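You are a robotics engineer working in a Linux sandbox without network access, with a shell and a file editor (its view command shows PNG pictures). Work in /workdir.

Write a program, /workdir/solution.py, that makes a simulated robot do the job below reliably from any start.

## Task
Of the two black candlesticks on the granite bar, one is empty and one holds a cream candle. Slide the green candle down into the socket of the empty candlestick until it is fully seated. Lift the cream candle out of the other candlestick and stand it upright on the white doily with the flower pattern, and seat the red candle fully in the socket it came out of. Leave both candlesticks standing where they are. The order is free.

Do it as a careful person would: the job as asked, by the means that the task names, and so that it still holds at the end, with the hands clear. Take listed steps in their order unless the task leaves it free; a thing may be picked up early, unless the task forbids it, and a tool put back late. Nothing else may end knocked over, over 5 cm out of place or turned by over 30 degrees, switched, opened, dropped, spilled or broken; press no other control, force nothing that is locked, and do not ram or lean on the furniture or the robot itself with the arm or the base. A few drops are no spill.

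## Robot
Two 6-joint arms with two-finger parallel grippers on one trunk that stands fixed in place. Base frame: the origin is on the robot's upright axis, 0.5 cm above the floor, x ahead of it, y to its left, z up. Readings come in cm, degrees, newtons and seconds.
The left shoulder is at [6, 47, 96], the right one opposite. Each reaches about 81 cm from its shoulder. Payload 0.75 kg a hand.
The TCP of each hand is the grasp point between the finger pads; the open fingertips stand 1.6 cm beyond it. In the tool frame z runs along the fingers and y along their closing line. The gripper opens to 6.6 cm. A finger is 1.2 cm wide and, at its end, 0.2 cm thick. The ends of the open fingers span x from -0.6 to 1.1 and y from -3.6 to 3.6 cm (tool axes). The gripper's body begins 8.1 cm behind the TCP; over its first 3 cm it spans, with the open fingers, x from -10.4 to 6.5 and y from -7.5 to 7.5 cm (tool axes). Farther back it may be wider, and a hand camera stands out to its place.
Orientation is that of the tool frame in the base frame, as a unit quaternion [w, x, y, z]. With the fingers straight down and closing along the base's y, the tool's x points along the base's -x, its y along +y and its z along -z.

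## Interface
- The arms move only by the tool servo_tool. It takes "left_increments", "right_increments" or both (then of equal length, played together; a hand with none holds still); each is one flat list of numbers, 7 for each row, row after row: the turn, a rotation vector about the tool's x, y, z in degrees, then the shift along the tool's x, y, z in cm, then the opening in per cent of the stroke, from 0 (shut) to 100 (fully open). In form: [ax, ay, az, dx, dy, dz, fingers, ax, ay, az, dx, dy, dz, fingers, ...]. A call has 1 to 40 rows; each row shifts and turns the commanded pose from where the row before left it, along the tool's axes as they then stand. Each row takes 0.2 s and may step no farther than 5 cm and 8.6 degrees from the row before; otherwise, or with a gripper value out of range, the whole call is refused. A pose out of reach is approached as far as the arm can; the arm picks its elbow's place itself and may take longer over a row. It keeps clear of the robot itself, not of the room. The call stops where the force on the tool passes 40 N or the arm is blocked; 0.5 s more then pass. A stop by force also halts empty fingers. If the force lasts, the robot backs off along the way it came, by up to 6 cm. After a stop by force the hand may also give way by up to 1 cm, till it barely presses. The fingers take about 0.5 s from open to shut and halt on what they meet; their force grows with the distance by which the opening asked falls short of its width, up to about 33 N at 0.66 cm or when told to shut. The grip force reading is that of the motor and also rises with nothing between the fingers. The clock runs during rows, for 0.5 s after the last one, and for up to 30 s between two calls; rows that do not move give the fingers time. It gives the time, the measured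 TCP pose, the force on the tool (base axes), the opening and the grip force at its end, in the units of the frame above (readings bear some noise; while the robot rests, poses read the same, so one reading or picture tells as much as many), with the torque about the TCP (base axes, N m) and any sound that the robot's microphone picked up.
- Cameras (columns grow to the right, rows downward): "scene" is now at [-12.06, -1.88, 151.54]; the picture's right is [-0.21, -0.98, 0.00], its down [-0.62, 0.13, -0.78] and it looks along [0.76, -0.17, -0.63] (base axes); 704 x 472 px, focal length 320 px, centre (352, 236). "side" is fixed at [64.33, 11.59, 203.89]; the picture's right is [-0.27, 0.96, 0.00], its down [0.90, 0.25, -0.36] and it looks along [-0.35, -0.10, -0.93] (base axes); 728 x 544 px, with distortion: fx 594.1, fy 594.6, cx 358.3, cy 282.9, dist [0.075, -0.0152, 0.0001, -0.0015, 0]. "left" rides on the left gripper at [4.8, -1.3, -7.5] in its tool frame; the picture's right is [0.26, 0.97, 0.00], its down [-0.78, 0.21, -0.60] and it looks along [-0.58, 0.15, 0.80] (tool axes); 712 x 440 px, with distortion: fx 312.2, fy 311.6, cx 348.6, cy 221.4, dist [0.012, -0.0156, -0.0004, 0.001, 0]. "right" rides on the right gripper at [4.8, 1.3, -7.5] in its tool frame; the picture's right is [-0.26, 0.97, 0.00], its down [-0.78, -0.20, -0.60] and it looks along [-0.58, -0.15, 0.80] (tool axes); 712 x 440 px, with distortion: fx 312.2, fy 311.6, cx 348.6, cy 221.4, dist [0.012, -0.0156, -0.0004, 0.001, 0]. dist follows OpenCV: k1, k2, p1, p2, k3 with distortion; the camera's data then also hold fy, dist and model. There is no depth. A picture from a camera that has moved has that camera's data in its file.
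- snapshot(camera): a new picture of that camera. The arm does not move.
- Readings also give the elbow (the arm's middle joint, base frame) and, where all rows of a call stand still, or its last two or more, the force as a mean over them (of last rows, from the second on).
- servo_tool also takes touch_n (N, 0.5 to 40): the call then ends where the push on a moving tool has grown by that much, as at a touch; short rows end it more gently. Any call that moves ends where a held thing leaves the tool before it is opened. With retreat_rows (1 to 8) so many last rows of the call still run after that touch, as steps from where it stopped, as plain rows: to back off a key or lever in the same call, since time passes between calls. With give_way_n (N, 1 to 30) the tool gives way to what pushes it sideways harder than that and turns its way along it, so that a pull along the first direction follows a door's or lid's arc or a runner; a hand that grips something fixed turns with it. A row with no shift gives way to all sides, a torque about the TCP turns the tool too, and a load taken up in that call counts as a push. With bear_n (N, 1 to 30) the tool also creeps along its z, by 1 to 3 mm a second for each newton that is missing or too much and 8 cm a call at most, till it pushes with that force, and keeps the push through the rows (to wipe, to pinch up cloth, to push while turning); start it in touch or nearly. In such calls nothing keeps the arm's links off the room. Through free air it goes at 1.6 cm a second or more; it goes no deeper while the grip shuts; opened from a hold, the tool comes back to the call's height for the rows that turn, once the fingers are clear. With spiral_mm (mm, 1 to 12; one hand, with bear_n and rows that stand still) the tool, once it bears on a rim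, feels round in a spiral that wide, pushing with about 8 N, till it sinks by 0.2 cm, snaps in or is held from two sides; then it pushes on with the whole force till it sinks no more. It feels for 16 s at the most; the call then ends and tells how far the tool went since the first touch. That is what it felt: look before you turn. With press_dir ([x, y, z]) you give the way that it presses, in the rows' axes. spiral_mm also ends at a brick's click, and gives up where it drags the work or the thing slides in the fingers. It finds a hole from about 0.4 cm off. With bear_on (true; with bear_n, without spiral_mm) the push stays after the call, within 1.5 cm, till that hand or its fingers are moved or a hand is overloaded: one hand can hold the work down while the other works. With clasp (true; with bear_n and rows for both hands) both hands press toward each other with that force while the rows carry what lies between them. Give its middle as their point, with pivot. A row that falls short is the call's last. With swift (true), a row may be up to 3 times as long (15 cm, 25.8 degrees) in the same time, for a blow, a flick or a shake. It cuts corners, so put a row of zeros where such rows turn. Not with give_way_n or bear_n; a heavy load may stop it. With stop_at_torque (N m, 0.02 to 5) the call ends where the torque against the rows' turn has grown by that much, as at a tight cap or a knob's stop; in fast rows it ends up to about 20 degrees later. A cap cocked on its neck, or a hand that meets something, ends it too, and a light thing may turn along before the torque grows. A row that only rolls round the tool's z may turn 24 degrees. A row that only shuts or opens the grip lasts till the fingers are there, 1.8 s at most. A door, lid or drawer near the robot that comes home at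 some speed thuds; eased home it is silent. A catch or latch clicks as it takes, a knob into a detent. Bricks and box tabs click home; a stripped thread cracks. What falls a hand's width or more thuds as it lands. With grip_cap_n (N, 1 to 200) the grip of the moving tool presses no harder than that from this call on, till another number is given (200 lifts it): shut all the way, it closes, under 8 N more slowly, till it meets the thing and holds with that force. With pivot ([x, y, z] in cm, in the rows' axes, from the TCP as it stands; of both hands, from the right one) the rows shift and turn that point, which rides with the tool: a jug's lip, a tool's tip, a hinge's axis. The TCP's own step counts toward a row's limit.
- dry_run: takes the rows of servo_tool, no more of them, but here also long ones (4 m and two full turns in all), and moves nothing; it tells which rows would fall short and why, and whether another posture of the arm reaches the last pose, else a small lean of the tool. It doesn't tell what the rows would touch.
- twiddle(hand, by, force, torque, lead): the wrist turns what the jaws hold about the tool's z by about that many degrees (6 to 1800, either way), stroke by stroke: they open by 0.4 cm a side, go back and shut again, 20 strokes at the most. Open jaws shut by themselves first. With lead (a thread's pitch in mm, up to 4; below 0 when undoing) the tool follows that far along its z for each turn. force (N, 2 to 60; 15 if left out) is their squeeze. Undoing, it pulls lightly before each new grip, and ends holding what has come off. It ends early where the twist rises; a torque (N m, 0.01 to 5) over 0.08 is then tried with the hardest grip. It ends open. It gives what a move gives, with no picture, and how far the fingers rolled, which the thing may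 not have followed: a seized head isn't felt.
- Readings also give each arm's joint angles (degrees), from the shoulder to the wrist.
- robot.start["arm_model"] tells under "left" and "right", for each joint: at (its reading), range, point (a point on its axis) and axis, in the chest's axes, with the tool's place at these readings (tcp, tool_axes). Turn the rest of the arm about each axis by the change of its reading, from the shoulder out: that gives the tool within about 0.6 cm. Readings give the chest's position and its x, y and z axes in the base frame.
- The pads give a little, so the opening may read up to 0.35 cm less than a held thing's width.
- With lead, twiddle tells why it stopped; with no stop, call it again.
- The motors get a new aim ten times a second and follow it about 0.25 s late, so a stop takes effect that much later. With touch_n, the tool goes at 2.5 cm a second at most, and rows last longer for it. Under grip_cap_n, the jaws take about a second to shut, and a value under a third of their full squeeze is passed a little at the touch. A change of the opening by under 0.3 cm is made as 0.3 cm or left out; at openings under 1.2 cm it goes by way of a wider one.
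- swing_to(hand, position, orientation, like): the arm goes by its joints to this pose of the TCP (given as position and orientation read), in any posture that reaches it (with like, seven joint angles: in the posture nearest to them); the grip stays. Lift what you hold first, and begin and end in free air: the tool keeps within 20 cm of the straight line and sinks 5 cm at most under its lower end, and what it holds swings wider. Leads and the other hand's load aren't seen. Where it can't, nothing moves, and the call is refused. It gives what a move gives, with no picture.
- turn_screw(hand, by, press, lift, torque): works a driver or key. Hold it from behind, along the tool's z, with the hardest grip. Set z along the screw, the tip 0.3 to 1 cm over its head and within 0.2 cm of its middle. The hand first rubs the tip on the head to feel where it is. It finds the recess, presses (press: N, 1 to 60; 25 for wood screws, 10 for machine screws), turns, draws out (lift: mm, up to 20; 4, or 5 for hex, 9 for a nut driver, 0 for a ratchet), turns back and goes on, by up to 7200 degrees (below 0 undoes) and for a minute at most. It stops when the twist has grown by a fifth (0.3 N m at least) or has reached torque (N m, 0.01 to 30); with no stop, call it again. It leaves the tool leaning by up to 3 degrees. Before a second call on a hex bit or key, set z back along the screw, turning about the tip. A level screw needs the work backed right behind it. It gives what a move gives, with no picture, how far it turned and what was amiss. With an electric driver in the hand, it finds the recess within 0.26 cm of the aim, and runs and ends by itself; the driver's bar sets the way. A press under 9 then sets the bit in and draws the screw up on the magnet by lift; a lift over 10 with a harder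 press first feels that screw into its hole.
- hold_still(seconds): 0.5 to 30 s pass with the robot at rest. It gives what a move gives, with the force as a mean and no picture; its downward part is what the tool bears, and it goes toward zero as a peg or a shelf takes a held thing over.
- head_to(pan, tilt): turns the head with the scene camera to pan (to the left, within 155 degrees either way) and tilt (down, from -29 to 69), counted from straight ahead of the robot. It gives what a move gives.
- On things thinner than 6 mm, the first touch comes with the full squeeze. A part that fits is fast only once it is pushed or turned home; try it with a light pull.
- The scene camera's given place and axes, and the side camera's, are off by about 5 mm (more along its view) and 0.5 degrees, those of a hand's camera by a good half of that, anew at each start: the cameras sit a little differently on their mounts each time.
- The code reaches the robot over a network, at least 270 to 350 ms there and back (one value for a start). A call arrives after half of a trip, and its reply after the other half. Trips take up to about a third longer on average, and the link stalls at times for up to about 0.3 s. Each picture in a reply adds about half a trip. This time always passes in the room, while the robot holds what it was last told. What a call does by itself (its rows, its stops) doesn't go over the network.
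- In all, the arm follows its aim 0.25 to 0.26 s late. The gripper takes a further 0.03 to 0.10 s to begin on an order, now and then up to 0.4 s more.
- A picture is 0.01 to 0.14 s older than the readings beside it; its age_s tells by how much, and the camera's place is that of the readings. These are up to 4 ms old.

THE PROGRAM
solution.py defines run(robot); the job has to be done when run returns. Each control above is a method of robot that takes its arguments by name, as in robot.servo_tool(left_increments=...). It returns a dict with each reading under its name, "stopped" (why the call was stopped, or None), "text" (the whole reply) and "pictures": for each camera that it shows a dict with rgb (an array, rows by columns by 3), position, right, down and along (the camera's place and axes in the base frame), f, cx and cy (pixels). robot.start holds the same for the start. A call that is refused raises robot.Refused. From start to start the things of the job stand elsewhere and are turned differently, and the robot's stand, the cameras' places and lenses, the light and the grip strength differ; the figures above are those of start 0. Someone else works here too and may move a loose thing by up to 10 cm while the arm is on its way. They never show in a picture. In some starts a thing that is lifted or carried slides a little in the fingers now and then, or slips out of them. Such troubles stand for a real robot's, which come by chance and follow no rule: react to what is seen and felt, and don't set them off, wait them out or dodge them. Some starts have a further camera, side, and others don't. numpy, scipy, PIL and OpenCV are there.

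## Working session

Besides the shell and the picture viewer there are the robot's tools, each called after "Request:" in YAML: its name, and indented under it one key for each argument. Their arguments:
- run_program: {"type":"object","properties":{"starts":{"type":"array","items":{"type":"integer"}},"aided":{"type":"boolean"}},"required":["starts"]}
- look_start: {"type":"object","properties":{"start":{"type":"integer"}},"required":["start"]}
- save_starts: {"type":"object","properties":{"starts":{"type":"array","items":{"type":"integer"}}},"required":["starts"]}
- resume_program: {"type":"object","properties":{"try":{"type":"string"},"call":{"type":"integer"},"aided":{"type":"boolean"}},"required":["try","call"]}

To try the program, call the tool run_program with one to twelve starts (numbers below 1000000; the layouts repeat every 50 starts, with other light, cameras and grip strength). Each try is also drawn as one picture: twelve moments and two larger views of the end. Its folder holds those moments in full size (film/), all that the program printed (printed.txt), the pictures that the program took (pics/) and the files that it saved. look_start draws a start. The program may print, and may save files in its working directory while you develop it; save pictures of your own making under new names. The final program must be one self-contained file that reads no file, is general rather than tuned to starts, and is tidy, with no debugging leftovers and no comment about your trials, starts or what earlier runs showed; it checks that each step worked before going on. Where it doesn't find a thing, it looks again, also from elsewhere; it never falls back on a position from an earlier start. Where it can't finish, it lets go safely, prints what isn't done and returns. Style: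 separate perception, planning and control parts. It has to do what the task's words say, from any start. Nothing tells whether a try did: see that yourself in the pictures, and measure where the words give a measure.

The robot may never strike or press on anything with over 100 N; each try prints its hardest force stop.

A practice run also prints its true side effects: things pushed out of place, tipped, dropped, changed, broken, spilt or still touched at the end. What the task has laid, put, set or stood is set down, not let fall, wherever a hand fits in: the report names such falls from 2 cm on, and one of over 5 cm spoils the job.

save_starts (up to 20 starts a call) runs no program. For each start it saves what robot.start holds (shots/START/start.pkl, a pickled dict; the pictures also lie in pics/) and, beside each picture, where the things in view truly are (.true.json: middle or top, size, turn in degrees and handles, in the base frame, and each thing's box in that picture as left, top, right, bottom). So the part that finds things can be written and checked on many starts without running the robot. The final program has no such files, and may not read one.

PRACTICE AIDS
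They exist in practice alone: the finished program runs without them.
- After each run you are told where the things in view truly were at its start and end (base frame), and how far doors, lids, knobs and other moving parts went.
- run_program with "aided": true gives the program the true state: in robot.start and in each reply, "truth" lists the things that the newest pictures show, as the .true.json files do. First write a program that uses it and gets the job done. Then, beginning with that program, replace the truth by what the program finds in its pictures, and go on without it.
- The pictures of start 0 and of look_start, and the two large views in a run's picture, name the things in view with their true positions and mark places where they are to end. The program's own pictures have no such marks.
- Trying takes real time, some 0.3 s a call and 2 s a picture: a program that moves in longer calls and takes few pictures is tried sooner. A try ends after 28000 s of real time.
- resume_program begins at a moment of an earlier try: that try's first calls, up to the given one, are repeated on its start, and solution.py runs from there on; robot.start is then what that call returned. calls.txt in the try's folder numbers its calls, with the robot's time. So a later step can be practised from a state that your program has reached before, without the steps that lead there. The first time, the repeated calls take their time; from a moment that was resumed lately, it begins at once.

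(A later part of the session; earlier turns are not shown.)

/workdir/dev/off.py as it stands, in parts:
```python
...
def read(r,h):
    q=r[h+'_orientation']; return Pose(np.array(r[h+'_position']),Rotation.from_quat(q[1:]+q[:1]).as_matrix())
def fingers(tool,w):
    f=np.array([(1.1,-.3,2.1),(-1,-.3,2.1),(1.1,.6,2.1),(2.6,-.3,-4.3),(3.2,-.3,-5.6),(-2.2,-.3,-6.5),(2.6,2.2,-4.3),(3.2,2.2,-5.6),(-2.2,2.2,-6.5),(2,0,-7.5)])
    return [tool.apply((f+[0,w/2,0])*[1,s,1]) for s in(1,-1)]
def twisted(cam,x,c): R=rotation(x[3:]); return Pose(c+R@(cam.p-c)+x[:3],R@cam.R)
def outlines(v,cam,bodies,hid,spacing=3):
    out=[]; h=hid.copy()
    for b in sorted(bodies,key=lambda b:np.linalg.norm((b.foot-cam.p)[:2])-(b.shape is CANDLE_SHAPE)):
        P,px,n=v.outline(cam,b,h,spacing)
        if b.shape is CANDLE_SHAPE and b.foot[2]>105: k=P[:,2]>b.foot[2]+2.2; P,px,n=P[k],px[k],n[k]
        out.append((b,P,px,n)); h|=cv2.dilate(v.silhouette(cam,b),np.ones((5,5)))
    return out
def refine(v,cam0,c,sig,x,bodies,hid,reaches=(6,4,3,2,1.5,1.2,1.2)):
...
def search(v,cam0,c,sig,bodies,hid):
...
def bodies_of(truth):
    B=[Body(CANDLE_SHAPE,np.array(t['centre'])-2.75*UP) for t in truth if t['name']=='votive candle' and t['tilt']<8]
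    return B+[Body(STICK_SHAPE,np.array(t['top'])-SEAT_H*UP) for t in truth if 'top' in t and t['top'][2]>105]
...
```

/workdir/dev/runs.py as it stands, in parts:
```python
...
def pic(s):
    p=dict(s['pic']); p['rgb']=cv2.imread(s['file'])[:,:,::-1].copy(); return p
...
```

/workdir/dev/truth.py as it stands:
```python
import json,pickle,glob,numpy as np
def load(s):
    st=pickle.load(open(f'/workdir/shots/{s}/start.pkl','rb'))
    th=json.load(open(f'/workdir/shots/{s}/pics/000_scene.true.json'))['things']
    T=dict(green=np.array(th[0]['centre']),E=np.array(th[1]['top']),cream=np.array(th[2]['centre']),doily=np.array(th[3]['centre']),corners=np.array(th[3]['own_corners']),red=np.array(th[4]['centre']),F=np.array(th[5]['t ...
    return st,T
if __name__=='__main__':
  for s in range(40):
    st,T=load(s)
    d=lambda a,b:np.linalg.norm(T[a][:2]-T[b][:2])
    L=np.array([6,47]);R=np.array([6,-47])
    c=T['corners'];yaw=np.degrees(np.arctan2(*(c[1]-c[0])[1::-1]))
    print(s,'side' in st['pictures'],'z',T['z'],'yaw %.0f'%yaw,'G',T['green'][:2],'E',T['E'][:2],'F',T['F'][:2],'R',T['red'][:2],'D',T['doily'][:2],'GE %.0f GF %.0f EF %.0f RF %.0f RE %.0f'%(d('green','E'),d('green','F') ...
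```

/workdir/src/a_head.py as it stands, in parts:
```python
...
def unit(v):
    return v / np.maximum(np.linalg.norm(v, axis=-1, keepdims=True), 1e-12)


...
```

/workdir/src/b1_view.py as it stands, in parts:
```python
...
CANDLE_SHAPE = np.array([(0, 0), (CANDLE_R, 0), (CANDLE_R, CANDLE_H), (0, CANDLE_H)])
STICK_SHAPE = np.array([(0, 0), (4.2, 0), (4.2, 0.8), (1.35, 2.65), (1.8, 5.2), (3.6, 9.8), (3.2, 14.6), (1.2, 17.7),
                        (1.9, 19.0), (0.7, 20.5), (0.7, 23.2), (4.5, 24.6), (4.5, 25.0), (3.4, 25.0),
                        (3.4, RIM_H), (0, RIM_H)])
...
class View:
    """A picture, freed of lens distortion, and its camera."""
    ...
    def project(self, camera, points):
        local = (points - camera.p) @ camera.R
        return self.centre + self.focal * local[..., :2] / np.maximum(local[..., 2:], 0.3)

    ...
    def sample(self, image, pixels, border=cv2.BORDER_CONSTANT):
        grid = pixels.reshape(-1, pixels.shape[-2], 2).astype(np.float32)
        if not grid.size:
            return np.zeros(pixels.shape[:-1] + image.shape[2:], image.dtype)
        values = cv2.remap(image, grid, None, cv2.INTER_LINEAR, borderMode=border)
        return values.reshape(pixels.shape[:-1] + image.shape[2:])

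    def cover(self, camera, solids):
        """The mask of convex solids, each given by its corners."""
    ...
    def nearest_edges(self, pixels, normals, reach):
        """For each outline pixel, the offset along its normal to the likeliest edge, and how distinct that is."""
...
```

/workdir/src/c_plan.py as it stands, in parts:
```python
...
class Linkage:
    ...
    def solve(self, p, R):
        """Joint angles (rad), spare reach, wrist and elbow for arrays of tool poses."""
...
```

View /workdir/dev/m.png

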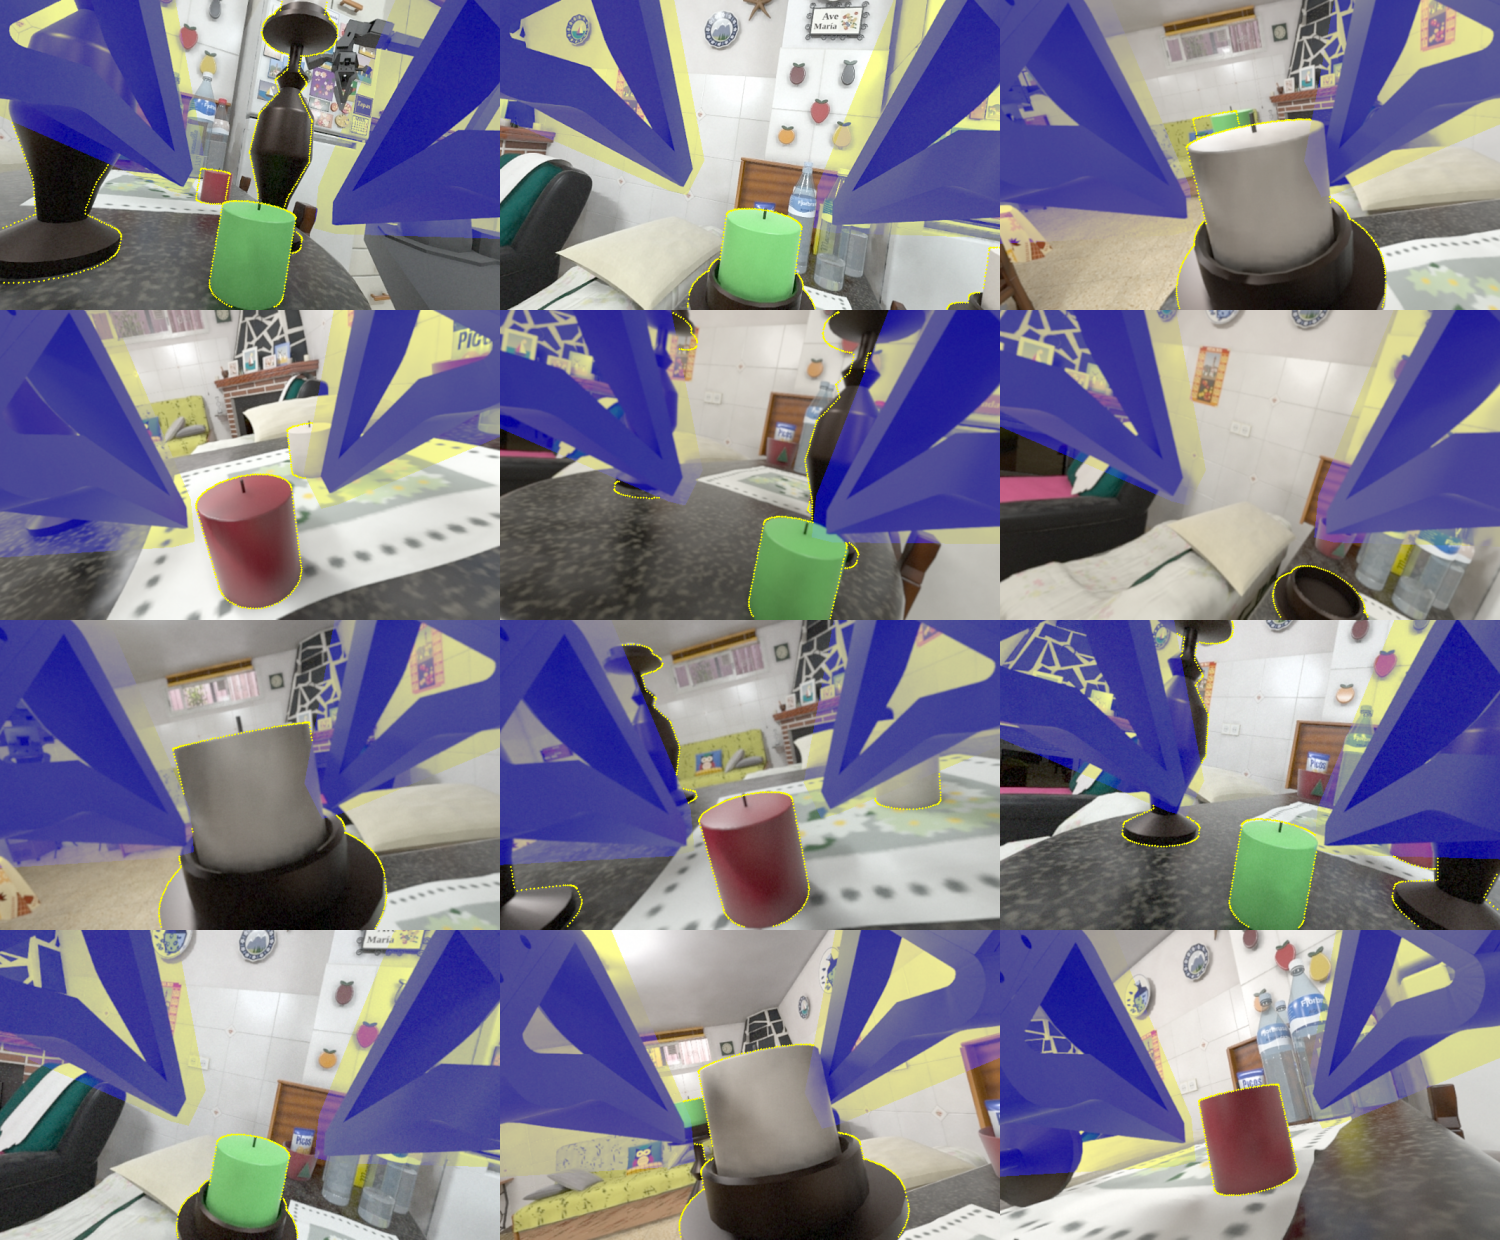

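```bash
cd /workdir; cat > dev/prof.py <<'E'
from off import *
import off
from truth import load
res=[r for r in pickle.load(open('dev/off.pkl','rb')) if r['q']>.42 and not ('start2' in r['d'] or 'start8' in r['d']) or (r['q']>.42 and 'red' not in r['s']['tag'])]
D=[]
for r in res:
    s=r['s']
    if 'cream at' in s['tag'] and ('start4' in r['d'] or 'start2' in r['d']): continue
    v=View(pic(s)); del v.rgb; T=read(s['read'],s['cam'])
    D.append([v,r['c'],np.r_[1,1,1,np.radians([3,3,3])],r['x'],bodies_of(s['truth']),v.cover(v.stated,fingers(T,6.6))])
for k in range(0,40,2):
    st,T=load(k)
    for c in['scene','side']:
        v=View(st['pictures'][c]); sig=np.r_[.5,.5,.5,np.radians([.5,.5,.5])]; B=bodies_of(T['all']); hid=v.valid*0
        x=search(v,v.stated,v.stated.p,sig,B,hid)[0]; del v.rgb; D.append([v,v.stated.p,sig,x,B,hid])
print('scene/side err sd',np.std([d[3] for d in D[-40::2]],0)*[1,1,1,57,57,57],np.std([d[3] for d in D[-39::2]],0)*[1,1,1,57,57,57])
ns=len(STICK_SHAPE); N=2*ns+8+1; bias=0
for it in range(8):
    H=np.zeros((N,N)); b=np.zeros(N); qs=[]; reach=max(1.2,4-it*.6)
    for d in D:
        v,c,sig,x,B,hid=d
        x,q,C,O=refine(v,v.stated,c,sig,x,B,hid,(reach,reach)); d[3]=x; qs.append(q); cam=twisted(v.stated,x,c)
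        Js=[];es=[];ws=[]
        for k,(body,P,px,n) in enumerate(outlines(v,cam,B,hid)):
            if len(P)==0: continue
            e,dd=v.nearest_edges(px,n,reach)
            g=np.stack([((v.project(cam,P+.001*a)-px)*n).sum(1)/.001 for a in np.eye(3)],1)
            L=P-body.foot; rh=np.c_[np.hypot(L[:,0],L[:,1]),L[:,2]]; out=unit(L*[1,1,0]); sh=body.shape; sg=np.diff(sh,axis=0)
            t=(((rh[:,None]-sh[:-1])*sg).sum(-1)/(sg**2).sum(-1)).clip(0,1); i=np.linalg.norm(sh[:-1]+t[...,None]*sg-rh[:,None],axis=-1).argmin(1); t=t[np.arange(len(i)),i]
            J=np.zeros((len(P),N+6+15)); o=0 if sh is STICK_SHAPE else 2*ns; a=np.arange(len(P)); gr=(g*out).sum(1)
            for j,w in((i,1-t),(i+1,t)): J[a,o+2*j]+=w*gr; J[a,o+2*j+1]+=w*g[:,2]
            ti,to=[v.sample(v.tone,px+m*n).mean(-1) for m in(-2,2)]; J[:,N-1]=(to-ti)/(to+ti+1e-6)
            J[:,N:N+6]=-np.c_[g,np.cross(P-c,g)]; J[:,N+6+3*k:N+9+3*k]=g; e=e-bias*J[:,N-1]
            Js.append(J);es.append(e);ws.append(dd/(1+(e/(.5*reach))**2)**2)
        J,e,w=map(np.concatenate,(Js,es,ws)); A=(J.T*w)@J; r=(J.T*w)@e; A[N:,N:]+=np.diag(1/np.r_[sig,[.03]*15]**2); r[N:N+6]-=x/sig**2
        K=np.linalg.solve(A[N:,N:],A[N:,:N]).T; H+=A[:N,:N]-K@A[N:,:N]; b+=r[:N]-K@r[N:]
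    pr=np.ones(N)*10; 
    for j in(0,1,3,2*ns-2,2*ns-1,2*ns,2*ns+1,2*ns+3,2*ns+6,2*ns+7): pr[j]=1e9
    dx=np.linalg.solve(H+np.diag(pr),b); STICK_SHAPE+=dx[:2*ns].reshape(-1,2); CANDLE_SHAPE+=dx[2*ns:-1].reshape(-1,2); bias+=dx[-1]
    STICK_SHAPE[-1,1]=STICK_SHAPE[-2,1]; CANDLE_SHAPE[-1,1]=CANDLE_SHAPE[-2,1]; STICK_SHAPE[-3,1]=STICK_SHAPE[-4,1]
    print(it,np.mean(qs[:-40]).round(3),np.mean(qs[-40:]).round(3),round(bias,2))
print(STICK_SHAPE.round(2).tolist(),CANDLE_SHAPE.round(3).tolist())
E
time PYTHONPATH=dev python3 dev/prof.py
```

```text
Traceback (most recent call last):
  File "/workdir/dev/prof.py", line 1, in <module>
    from off import *
  File "/workdir/dev/off.py", line 2, in <module>
    from runs import *; from mont import mont
    ^^^^^^^^^^^^^^^^^^
  File "/workdir/dev/runs.py", line 1, in <module>
    import pickle,glob,os,cv2,numpy as np
ModuleNotFoundError: No module named 'cv2'

real	0m0.036s
user	0m0.036s
sys	0m0.000s
```

```bash
cd /workdir && ls -la . src dev runs && cat src/a_head.py src/b1_view.py
```

```text
.:
total 52
drwxr-xr-x  8 agent agent  4096 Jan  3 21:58 .
drwxr-xr-x 22 root  root   4096 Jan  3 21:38 ..
drwxr-xr-x  2 agent agent  4096 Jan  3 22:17 dev
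drwxr-xr-x  2 agent agent  4096 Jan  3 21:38 pics
drwxr-xr-x  8 agent agent  4096 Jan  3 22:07 runs
drwxr-xr-x 42 agent agent  4096 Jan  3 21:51 shots
-rw-r--r--  1 agent agent 17124 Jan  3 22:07 solution.py
drwxr-xr-x  2 agent agent  4096 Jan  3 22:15 src
drwxr-xr-x  3 agent agent  4096 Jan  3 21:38 start0

dev:
total 2872
drwxr-xr-x 2 agent agent    4096 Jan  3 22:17 .
drwxr-xr-x 8 agent agent    4096 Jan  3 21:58 ..
-rw-r--r-- 1 agent agent     422 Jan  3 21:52 cam.py
-rw-r--r-- 1 agent agent     705 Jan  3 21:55 kin.py
-rw-r--r-- 1 agent agent 2590466 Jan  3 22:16 m.png
-rw-r--r-- 1 agent agent     576 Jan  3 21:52 mont.py
-rw-r--r-- 1 agent agent  294062 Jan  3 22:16 off.pkl
-rw-r--r-- 1 agent agent    4511 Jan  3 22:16 off.py
-rw-r--r-- 1 agent agent    1491 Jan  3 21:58 plantest.py
-rw-r--r-- 1 agent agent    2974 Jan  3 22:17 prof.py
-rw-r--r-- 1 agent agent     478 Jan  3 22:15 prof0.py
-rw-r--r-- 1 agent agent    1375 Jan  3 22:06 runs.py
-rw-r--r-- 1 agent agent     758 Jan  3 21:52 summ.py
-rw-r--r-- 1 agent agent    1146 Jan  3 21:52 truth.py

runs:
total 32
drwxr-xr-x 8 agent agent 4096 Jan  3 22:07 .
drwxr-xr-x 8 agent agent 4096 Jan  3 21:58 ..
drwxr-xr-x 4 agent agent 4096 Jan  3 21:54 003_start0
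drwxr-xr-x 4 agent agent 4096 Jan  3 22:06 004_start0
drwxr-xr-x 4 agent agent 4096 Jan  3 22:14 005_start2
drwxr-xr-x 4 agent agent 4096 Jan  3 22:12 005_start4
drwxr-xr-x 4 agent agent 4096 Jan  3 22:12 005_start7
drwxr-xr-x 4 agent agent 4096 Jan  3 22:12 005_start8

src:
total 40
drwxr-xr-x 2 agent agent  4096 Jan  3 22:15 .
drwxr-xr-x 8 agent agent  4096 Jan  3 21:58 ..
-rw-r--r-- 1 agent agent  1806 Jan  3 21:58 a_head.py
-rw-r--r-- 1 agent agent  8064 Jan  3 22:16 b1_view.py
-rw-r--r-- 1 agent agent 10275 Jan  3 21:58 c_plan.py
-rw-r--r-- 1 agent agent  3820 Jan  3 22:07 x_aided.py
-rw-r--r-- 1 agent agent  1223 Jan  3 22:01 z_dev.py
"""Seats a green and a red candle in two candlesticks and stands a cream one on a doily.

Lengths are in cm. A thing's place is the middle of its foot, in the base frame.
"""
from dataclasses import dataclass, field

import cv2
import numpy as np
from scipy import ndimage
from scipy.spatial.transform import Rotation

UP = np.array([0.0, 0.0, 1.0])
CANDLE_R, CANDLE_H = 2.7, 5.5
STICK_R, SEAT_H, RIM_H = 4.5, 25.15, 26.6
DOILY_HALF = np.array([19.1, 14.0])
GRIP_H = 4.0


def unit(v):
    return v / np.maximum(np.linalg.norm(v, axis=-1, keepdims=True), 1e-12)


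def rotation(vector):
    return Rotation.from_rotvec(vector).as_matrix()


def rotation_vector(matrix):
    return Rotation.from_matrix(matrix).as_rotvec()


def turn_onto(a, b):
    """The smallest rotation that takes direction a to direction b."""
    cross = np.cross(a, b)
    return rotation(unit(cross) * np.arctan2(np.linalg.norm(cross), a @ b))


@dataclass
class Pose:
    """A frame: its origin and its axes as columns."""
    p: np.ndarray
    R: np.ndarray

    def __matmul__(self, other):
        return Pose(self.p + self.R @ other.p, self.R @ other.R)

    def inverse(self):
        return Pose(-self.R.T @ self.p, self.R.T)

    def apply(self, points):
        return points @ self.R.T + self.p

    def shifted(self, shift):
        return Pose(self.p + shift, self.R)

    def steps_to(self, other, cm, degrees):
        """Origins and axes along the straight way to another pose, without the first."""
        turn = rotation_vector(self.R.T @ other.R)
        count = max(np.linalg.norm(other.p - self.p) / cm, np.degrees(np.linalg.norm(turn)) / degrees)
        share = np.linspace(0, 1, max(1, int(np.ceil(count))) + 1)[1:, None]
        return self.p + share * (other.p - self.p), self.R @ rotation(share * turn)


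# ---------------------------------------------------------------- perception

# Turned shapes, as (radius, height) from the foot up.
CANDLE_SHAPE = np.array([(0, 0), (CANDLE_R, 0), (CANDLE_R, CANDLE_H), (0, CANDLE_H)])
STICK_SHAPE = np.array([(0, 0), (4.2, 0), (4.2, 0.8), (1.35, 2.65), (1.8, 5.2), (3.6, 9.8), (3.2, 14.6), (1.2, 17.7),
                        (1.9, 19.0), (0.7, 20.5), (0.7, 23.2), (4.5, 24.6), (4.5, 25.0), (3.4, 25.0),
                        (3.4, RIM_H), (0, RIM_H)])


@dataclass
class Body:
    """A turned shape in space."""
    shape: np.ndarray
    foot: np.ndarray
    axis: np.ndarray = field(default_factory=UP.copy)

    def frame(self, eye):
        """The eye's distance from the axis and its height, and the level directions toward and across it."""
        height = (eye - self.foot) @ self.axis
        out = eye - self.foot - height * self.axis
        return np.linalg.norm(out), height, unit(out), np.cross(self.axis, unit(out))

    def rings(self, eye):
        _, _, toward, across = self.frame(eye)
        angle = np.linspace(0, 2 * np.pi, 40, endpoint=False)[:, None]
        circle = np.cos(angle) * toward + np.sin(angle) * across
        return self.foot + self.shape[:, 1, None, None] * self.axis + self.shape[:, 0, None, None] * circle

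    def contour(self, eye, step):
        """Points where sight lines graze the surface, step radians apart, with tangents and outward directions."""
        far, height, toward, across = self.frame(eye)
        r, h = self.shape.T
        along = unit(np.diff(self.shape, axis=0))
        normal = np.column_stack([along[:, 1], -along[:, 0]])
        level = normal[:, 0] * r[:-1] - normal[:, 1] * (height - h[:-1])
        spacing = step * np.hypot(far, height - h)
        rows = []
        for i in range(1, len(r) - 1):
            if along[i - 1] @ normal[i] > 1e-3:
                angle = np.linspace(0, 2 * np.pi, int(2 * np.pi * r[i] / spacing[i]) + 4, endpoint=False)
                faces = normal[i - 1:i + 1, :1] * far * np.cos(angle) > level[i - 1:i + 1, None]
                rows += [(r[i], h[i], a, 0, 0, 1, *(normal[i - 1] + normal[i])) for a in angle[faces[0] != faces[1]]]
            if abs(level[i]) < normal[i, 0] * far:
                angle = np.arccos(level[i] / (normal[i, 0] * far))
                length = np.hypot(r[i + 1] - r[i], h[i + 1] - h[i])
                count = int(length * far / np.hypot(far, height - h[i]) / spacing[i])
                rows += [(*(self.shape[i] + along[i] * length * (k + 0.5) / count), a, *along[i], 0, *normal[i])
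                         for k in range(count) for a in (angle, -angle)]
        r, h, angle, t_out, t_up, t_round, n_out, n_up = np.array(rows).reshape(-1, 8).T[..., None]
        out = np.cos(angle) * toward + np.sin(angle) * across
        return (self.foot + r * out + h * self.axis,
                t_out * out + t_up * self.axis + t_round * np.cross(self.axis, out),
                n_out * out + n_up * self.axis)


class View:
    """A picture, freed of lens distortion, and its camera."""

    def __init__(self, picture):
        self.focal = np.array([picture["f"], picture.get("fy", picture["f"])])
        self.centre = np.array([picture["cx"], picture["cy"]]) - 0.5
        axes = np.column_stack([picture["right"], picture["down"], picture["along"]])
        self.stated = Pose(np.array(picture["position"], float), Rotation.from_matrix(axes).as_matrix())
        self.rgb = np.asarray(picture["rgb"], np.float32)
        self.height, self.width = self.rgb.shape[:2]
        self.valid = np.ones((self.height, self.width), np.uint8)
        if picture.get("dist") is not None:
            K = np.array([[self.focal[0], 0, self.centre[0]], [0, self.focal[1], self.centre[1]], [0, 0, 1]])
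            maps = cv2.initUndistortRectifyMap(K, np.array(picture["dist"], float), None, K,
                                               (self.width, self.height), cv2.CV_32FC1)
            self.rgb = cv2.remap(self.rgb, *maps, cv2.INTER_LINEAR, borderMode=cv2.BORDER_REPLICATE)
            self.valid = cv2.remap(self.valid, *maps, cv2.INTER_NEAREST)
        self.tone = np.sqrt(cv2.GaussianBlur(self.rgb, (0, 0), 0.7) + 4)

    def project(self, camera, points):
        local = (points - camera.p) @ camera.R
        return self.centre + self.focal * local[..., :2] / np.maximum(local[..., 2:], 0.3)

    def rays(self, camera, pixels):
        flat = (np.asarray(pixels, float) - self.centre) / self.focal
        return unit(np.concatenate([flat, np.ones(flat.shape[:-1] + (1,))], -1)) @ camera.R.T

    def sample(self, image, pixels, border=cv2.BORDER_CONSTANT):
        grid = pixels.reshape(-1, pixels.shape[-2], 2).astype(np.float32)
        if not grid.size:
            return np.zeros(pixels.shape[:-1] + image.shape[2:], image.dtype)
        values = cv2.remap(image, grid, None, cv2.INTER_LINEAR, borderMode=border)
        return values.reshape(pixels.shape[:-1] + image.shape[2:])

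    def cover(self, camera, solids):
        """The mask of convex solids, each given by its corners."""
        mask = np.zeros((self.height, self.width), np.uint8)
        for corners in solids:
            if ((corners - camera.p) @ camera.R[:, 2]).max() > 1:
                pixels = np.clip(self.project(camera, corners), -8000, 8000)
                cv2.fillConvexPoly(mask, cv2.convexHull(np.round(pixels * 4).astype(np.int32)), 1, shift=2)
        return mask

    def silhouette(self, camera, body):
        rings = body.rings(camera.p)
        return self.cover(camera, np.concatenate([rings[1:-2], rings[2:-1]], 1))

    def edge_frames(self, camera, points, tangents, outward):
        """Pixels and outward picture normals of contour points."""
        pixels = self.project(camera, points)
        run = unit(self.project(camera, points + 0.01 * tangents) - pixels)
        normals = np.stack([run[:, 1], -run[:, 0]], -1)
        plane = np.cross(points - camera.p, tangents)
        plane = unit(plane * np.sign((plane * outward).sum(-1, keepdims=True)))
        away = self.project(camera, points + 0.01 * plane) - pixels
        return pixels, normals * np.sign((normals * away).sum(-1, keepdims=True))

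    def outline(self, camera, body, hidden=None, spacing=3.0):
        """Points, pixels and normals of the part of a body's silhouette that shows."""
        points, tangents, outward = body.contour(camera.p, spacing / self.focal[0])
        pixels, normals = self.edge_frames(camera, points, tangents, outward)
        shown = self.sample(self.silhouette(camera, body), pixels + 2.5 * normals) == 0
        for side in (-3, 3):
            shown &= self.sample(self.valid, pixels + side * normals) > 0
        if hidden is not None:
            shown &= self.sample(hidden, pixels) == 0
        return points[shown], pixels[shown], normals[shown]

    def nearest_edges(self, pixels, normals, reach):
        """For each outline pixel, the offset along its normal to the likeliest edge, and how distinct that is."""
        offsets = np.arange(-np.ceil(2 * reach) - 2, np.ceil(2 * reach) + 2.1, 0.5)
        lines = pixels[:, None] + offsets[:, None] * normals[:, None]
        run = normals[:, None, ::-1] * [1, -1]
        tones = sum(self.sample(self.tone, lines + k * run, cv2.BORDER_REPLICATE) for k in (-1, 0, 1)) / 3
        slope = np.linalg.norm(tones[:, 2:] - tones[:, :-2], axis=-1)
        steep = np.linalg.norm(tones[:, 2:] ** 2 - tones[:, :-2] ** 2, axis=-1)
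        before, here, after = steep[:, :-2], steep[:, 1:-1], steep[:, 2:]
        distinct = slope[:, 1:-1] ** 2 / (slope[:, 1:-1] ** 2 + 0.45 ** 2)
        merit = ((here >= before) & (here > after)) * distinct * slope[:, 1:-1] ** 0.25
        best = (merit * np.exp(-0.5 * (offsets[2:-2] / reach) ** 2)).argmax(1)
        pick = np.arange(len(best)), best
        bend = np.minimum(before[pick] - 2 * here[pick] + after[pick], -1e-6)
        fine = np.clip(0.25 * (before[pick] - after[pick]) / bend, -0.25, 0.25)
        return offsets[2:-2][best] + fine, distinct[pick] * (merit[pick] > 0)
```

```bash
cd /workdir && cat src/c_plan.py
```

```text
# ------------------------------------------------------------------ planning

def tool_axes(heading, pitch):
    """Tool axes with the fingers along a heading, pitched down, and closing level."""
    heading, pitch = np.broadcast_arrays(heading, pitch)
    z = np.stack([np.cos(heading) * np.cos(pitch), np.sin(heading) * np.cos(pitch), -np.sin(pitch)], -1)
    y = np.stack([-np.sin(heading), np.cos(heading), np.zeros(heading.shape)], -1)
    return np.stack([np.cross(y, z), y, z], -1)


class Linkage:
    """One arm's kinematics, elbow up, and its bulk as spheres."""

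    def __init__(self, side, start):
        model = start["arm_model"][side]
        points = np.array(model["point"])
        self.shoulder = points[1] + start["chest position"]
        self.upper = np.linalg.norm(points[3] - points[1])
        self.fore = np.linalg.norm(points[5] - points[3])
        self.hand = np.linalg.norm(model["tcp"] - points[5])
        self.inward = -1.0 if side == "left" else 1.0
        half = [(0.2, 3.5, 1.0, 0.7), (0.2, 3.8, -0.6, 1.0), (0.2, 4.3, -2.6, 1.6), (0.4, 4.9, -5.0, 2.4),
                (1.0, 5.2, -7.5, 2.4), (-1.5, 5.2, -8.0, 2.4), (1.5, 2.2, -10.0, 2.8), (-2.0, 2.2, -10.0, 2.8)]
        middle = [(4.9, 1.3 * self.inward, -8.2, 1.8), (-5.5, 0, -11.5, 2.6), (-8.2, 0, -10.8, 3.2),
                  (0, 0, -13.5, 4.0), (-1.5, 0, -17.0, 4.5), (0, 0, -20.0, 4.2)]
        spheres = np.array(half + [(x, -y, z, r) for x, y, z, r in half] + middle)
        self.hand_centres = spheres[:, :3]
        self.fore_shares = np.linspace(0.15, 1, 6)
        self.radii = np.r_[spheres[:, 3], np.linspace(4.0, 5.5, 6)]

    def solve(self, p, R):
        """Joint angles (rad), spare reach, wrist and elbow for arrays of tool poses."""
        wrist = p - self.hand * R[..., 2]
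        w = wrist - self.shoulder
        swing = np.arctan2(w[..., 1], w[..., 0])
        span = np.linalg.norm(w, axis=-1)
        lean = np.arctan2(np.hypot(w[..., 0], w[..., 1]), w[..., 2])

        def corner(near, far):
            return np.arccos(np.clip((near ** 2 + span ** 2 - far ** 2) / (2 * near * span), -1, 1))

        upper, fore = lean - corner(self.upper, self.fore), lean + corner(self.fore, self.upper)
        frame = tool_axes(swing, fore - np.pi / 2)
        M = np.swapaxes(frame, -1, -2) @ R
        joints = np.stack([swing, upper, fore - upper, np.arctan2(M[..., 1, 2], M[..., 0, 2]),
                           np.arccos(np.clip(M[..., 2, 2], -1, 1)), np.arctan2(M[..., 2, 1], -M[..., 2, 0])], -1)
        return joints, self.upper + self.fore - span, wrist, wrist - self.fore * frame[..., 2]

    def joints(self, pose):
        return self.solve(pose.p, pose.R)[0]

    def pose(self, q):
        frame = tool_axes(q[0], q[1] + q[2] - np.pi / 2)
        R = frame @ Rotation.from_euler("ZYZ", q[3:]).as_matrix()
        elbow = self.shoulder + self.upper * tool_axes(q[0], q[1] - np.pi / 2)[:, 2]
        return Pose(elbow + self.fore * frame[:, 2] + self.hand * R[:, 2], R)

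    def bulk_and_strain(self, p, R):
        """Sphere centres, and a cost that grows near the joints' ends and singular postures."""
        joints, spare, wrist, elbow = self.solve(p, R)
        q = np.degrees(joints)
        hand = p[..., None, :] + self.hand_centres @ np.swapaxes(R, -1, -2)
        fore = wrist[..., None, :] + self.fore_shares[:, None] * (elbow - wrist)[..., None, :]
        off_axis = np.linalg.norm((wrist - self.shoulder)[..., :2], axis=-1)
        margins = [(spare, 1.0, 4.0), (q[..., 4], 10, 26), (122 - q[..., 4], 4, 10), (81 - q[..., 1], 3, 10),
                   (166 - q[..., 2], 8, 20), (175 - abs(q[..., 3]), 30, 80), (175 - abs(q[..., 5]), 20, 60),
                   (off_axis, 7, 15)]
        return np.concatenate([hand, fore], -2), sum(barrier(*m) for m in margins)


def barrier(value, least, ample):
    """No cost from ample on, 1 at least, and steeply more below that."""
    short = np.maximum(ample - value, 0) / (ample - least)
    return short ** 2 + 30 * np.maximum(short - 1, 0)


class Room:
    """What an arm has to keep clear of."""
    STICK_BULK = [(STICK_R, 0, 2.0), (2.5, 2, 7), (4.0, 7, 17), (2.5, 17, 24), (STICK_R, 24, SEAT_H),
                  (3.6, SEAT_H, RIM_H)]

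    def __init__(self, world, without=()):
        posts = [(*p[:2], CANDLE_R, p[2], p[2] + CANDLE_H + 0.7)
                 for name, p in world.candles.items() if name not in without]
        for name, p in world.sticks.items():
            if name not in without:
                posts += [(*p[:2], r, p[2] + low, p[2] + high) for r, low, high in self.STICK_BULK]
        self.posts = np.array(posts)
        self.doily = world.doily

    def cost(self, centres, radii, ample, over_bar):
        """Cost of nearness to the things, to the bar, and to the bottles and fridge beyond the doily."""
        total = barrier((centres[..., 2] - radii).min(-1) - self.doily.p[2], *over_bar)
        beyond = (centres - self.doily.p) @ self.doily.R[:, 0] + radii
        total += barrier(DOILY_HALF[0] + 2.0 - beyond.max(-1), 1.0, 7.0)
        gap = np.full(total.shape, np.inf)
        for x, y, r, low, high in self.posts:
            side = np.hypot(centres[..., 0] - x, centres[..., 1] - y) - r
            over = np.maximum(centres[..., 2] - high, low - centres[..., 2])
            away = np.hypot(np.maximum(side, 0), np.maximum(over, 0)) + np.minimum(np.maximum(side, over), 0)
            gap = np.minimum(gap, (away - radii).min(-1))
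        return total + 2 * barrier(gap, 1.0, ample)


@dataclass
class Transfer:
    """How one hand takes a candle from one place to another."""
    cost: float
    side: str
    pitch: float
    take_heading: float
    put_heading: float
    goal: np.ndarray


PITCHES = np.radians(np.arange(22, 75, 4))
BEST_PITCH = np.radians(48)
HEADINGS = np.radians(np.arange(-90, 91, 6))
STAND_OFF, LIFT = 9.0, 4.0


def socket_view_shift(link, R):
    """From over a socket to a place beside it where the held candle doesn't hide it."""
    ahead = unit(R[..., 2] * [1, 1, 0])
    return -7.5 * link.inward * R[..., 1] - 5.0 * ahead


def station_costs(link, room, foot, socket=False, pitches=PITCHES):
    """Costs, by pitch and heading, of handling a candle at foot, and those headings."""
    reach = foot - link.shoulder
    headings = np.arctan2(reach[1], reach[0]) + HEADINGS
    R = tool_axes(headings[None, :], np.asarray(pitches)[:, None])
    back = -R[..., 2]
    shifts = [0 * back, 0.5 * STAND_OFF * back, STAND_OFF * back, 0 * back + LIFT * UP]
    if socket:
        shifts += [share * socket_view_shift(link, R) + LIFT * UP for share in (0.5, 1)]
    p = foot + GRIP_H * UP + np.array(shifts)
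    centres, strain = link.bulk_and_strain(p, np.broadcast_to(R, p.shape + (3,)))
    cost = (strain + room.cost(centres, link.radii, 5.0, (0.8, 2.0))).max(0)
    return cost + 0.15 * HEADINGS ** 2, headings


def plan_transfer(links, world, colour, source, goals, target):
    """The best hand, pitch and headings. goals are (place, extra cost); source and target name candlesticks."""
    options = []
    for side, link in links.items():
        take, take_headings = station_costs(link, Room(world, (colour, source)), world.candles[colour])
        for goal, extra in goals:
            put, put_headings = station_costs(link, Room(world, (colour, target)), goal, target is not None)
            total = take.min(1) + put.min(1) + 1.5 * (PITCHES - BEST_PITCH) ** 2 + extra
            i = total.argmin()
            options.append(Transfer(total[i], side, PITCHES[i], take_headings[take[i].argmin()],
                                    put_headings[put[i].argmin()], goal))
    return min(options, key=lambda option: option.cost)


def doily_spots(world):
    """Places well inside the doily, the middle preferred."""
    return [(world.doily.apply(np.array([x, y, 0.1])), 0.01 * (x * x + y * y))
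            for x in (-8, -4, 0, 4) for y in (-6, -3, 0, 3, 6)]


def plan_route(link, room, start, end, loaded):
    """A clear way between two tool poses, as (cost, poses), by a cross-entropy search over three via points."""
    def coordinates(pose):
        heading = np.arctan2(-pose.R[0, 1], pose.R[1, 1])
        ahead = np.array([np.cos(heading), np.sin(heading), 0])
        return np.r_[pose.p, heading, np.arctan2(-pose.R[2, 2], pose.R[:, 2] @ ahead)]

    def spread(vias):
        knots = np.concatenate([np.broadcast_to(first, (len(vias), 1, 5)), vias,
                                np.broadcast_to(last, (len(vias), 1, 5))], 1)
        share = np.linspace(0, 1, 8)[1:, None]
        way = knots[:, :-1, None] + share * np.diff(knots, axis=1)[:, :, None]
        legs = np.linalg.norm(np.diff(knots, axis=1) * [1, 1, 1, 20, 20], axis=-1)
        return way.reshape(len(vias), -1, 5), legs

    def hazard(way):
        p = way[..., :3]
        centres, strain = link.bulk_and_strain(p, tool_axes(way[..., 3], way[..., 4]))
        radii = link.radii
        if loaded:
            centres = np.concatenate([centres, (p + (CANDLE_H / 2 - GRIP_H) * UP)[..., None, :]], -2)
            radii = np.r_[radii, 3.3]
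        return strain + room.cost(centres, radii, 7.0, (1.0, 3.0))

    first, last = coordinates(start), coordinates(end)
    line = first + np.array([0.25, 0.5, 0.75])[:, None] * (last - first)
    home = np.r_[unit((link.shoulder - line[1, :3]) * [1, 1, 0]), 0, 0]
    high = line.copy()
    high[:, 2] = room.doily.p[2] + 40
    random = np.random.default_rng(0)
    best = (np.inf, None, None)
    for mean in (line, line + 12 * home, high + 5 * home):
        width = np.tile([6, 6, 6, 0.25, 0.0 if loaded else 0.2], (3, 1))
        for _ in range(8):
            vias = mean + width * random.standard_normal((60, 3, 5))
            vias[0] = mean
            way, legs = spread(vias)
            risk = hazard(way)
            cost = risk.max(1) + 2 * risk.mean(1) + 0.01 * legs.sum(1) + 0.0004 * (legs ** 2).sum(1)
            order = cost.argsort()
            if cost[order[0]] < best[0]:
                best = (cost[order[0]], risk[order[0]].max(), way[order[0]])
            mean, width = vias[order[:8]].mean(0), 0.5 * width + 0.5 * vias[order[:8]].std(0)
    poses = [Pose(w[:3], tool_axes(w[3], w[4])) for w in best[2][1:-2]]
    return best[1], poses + [end]
```

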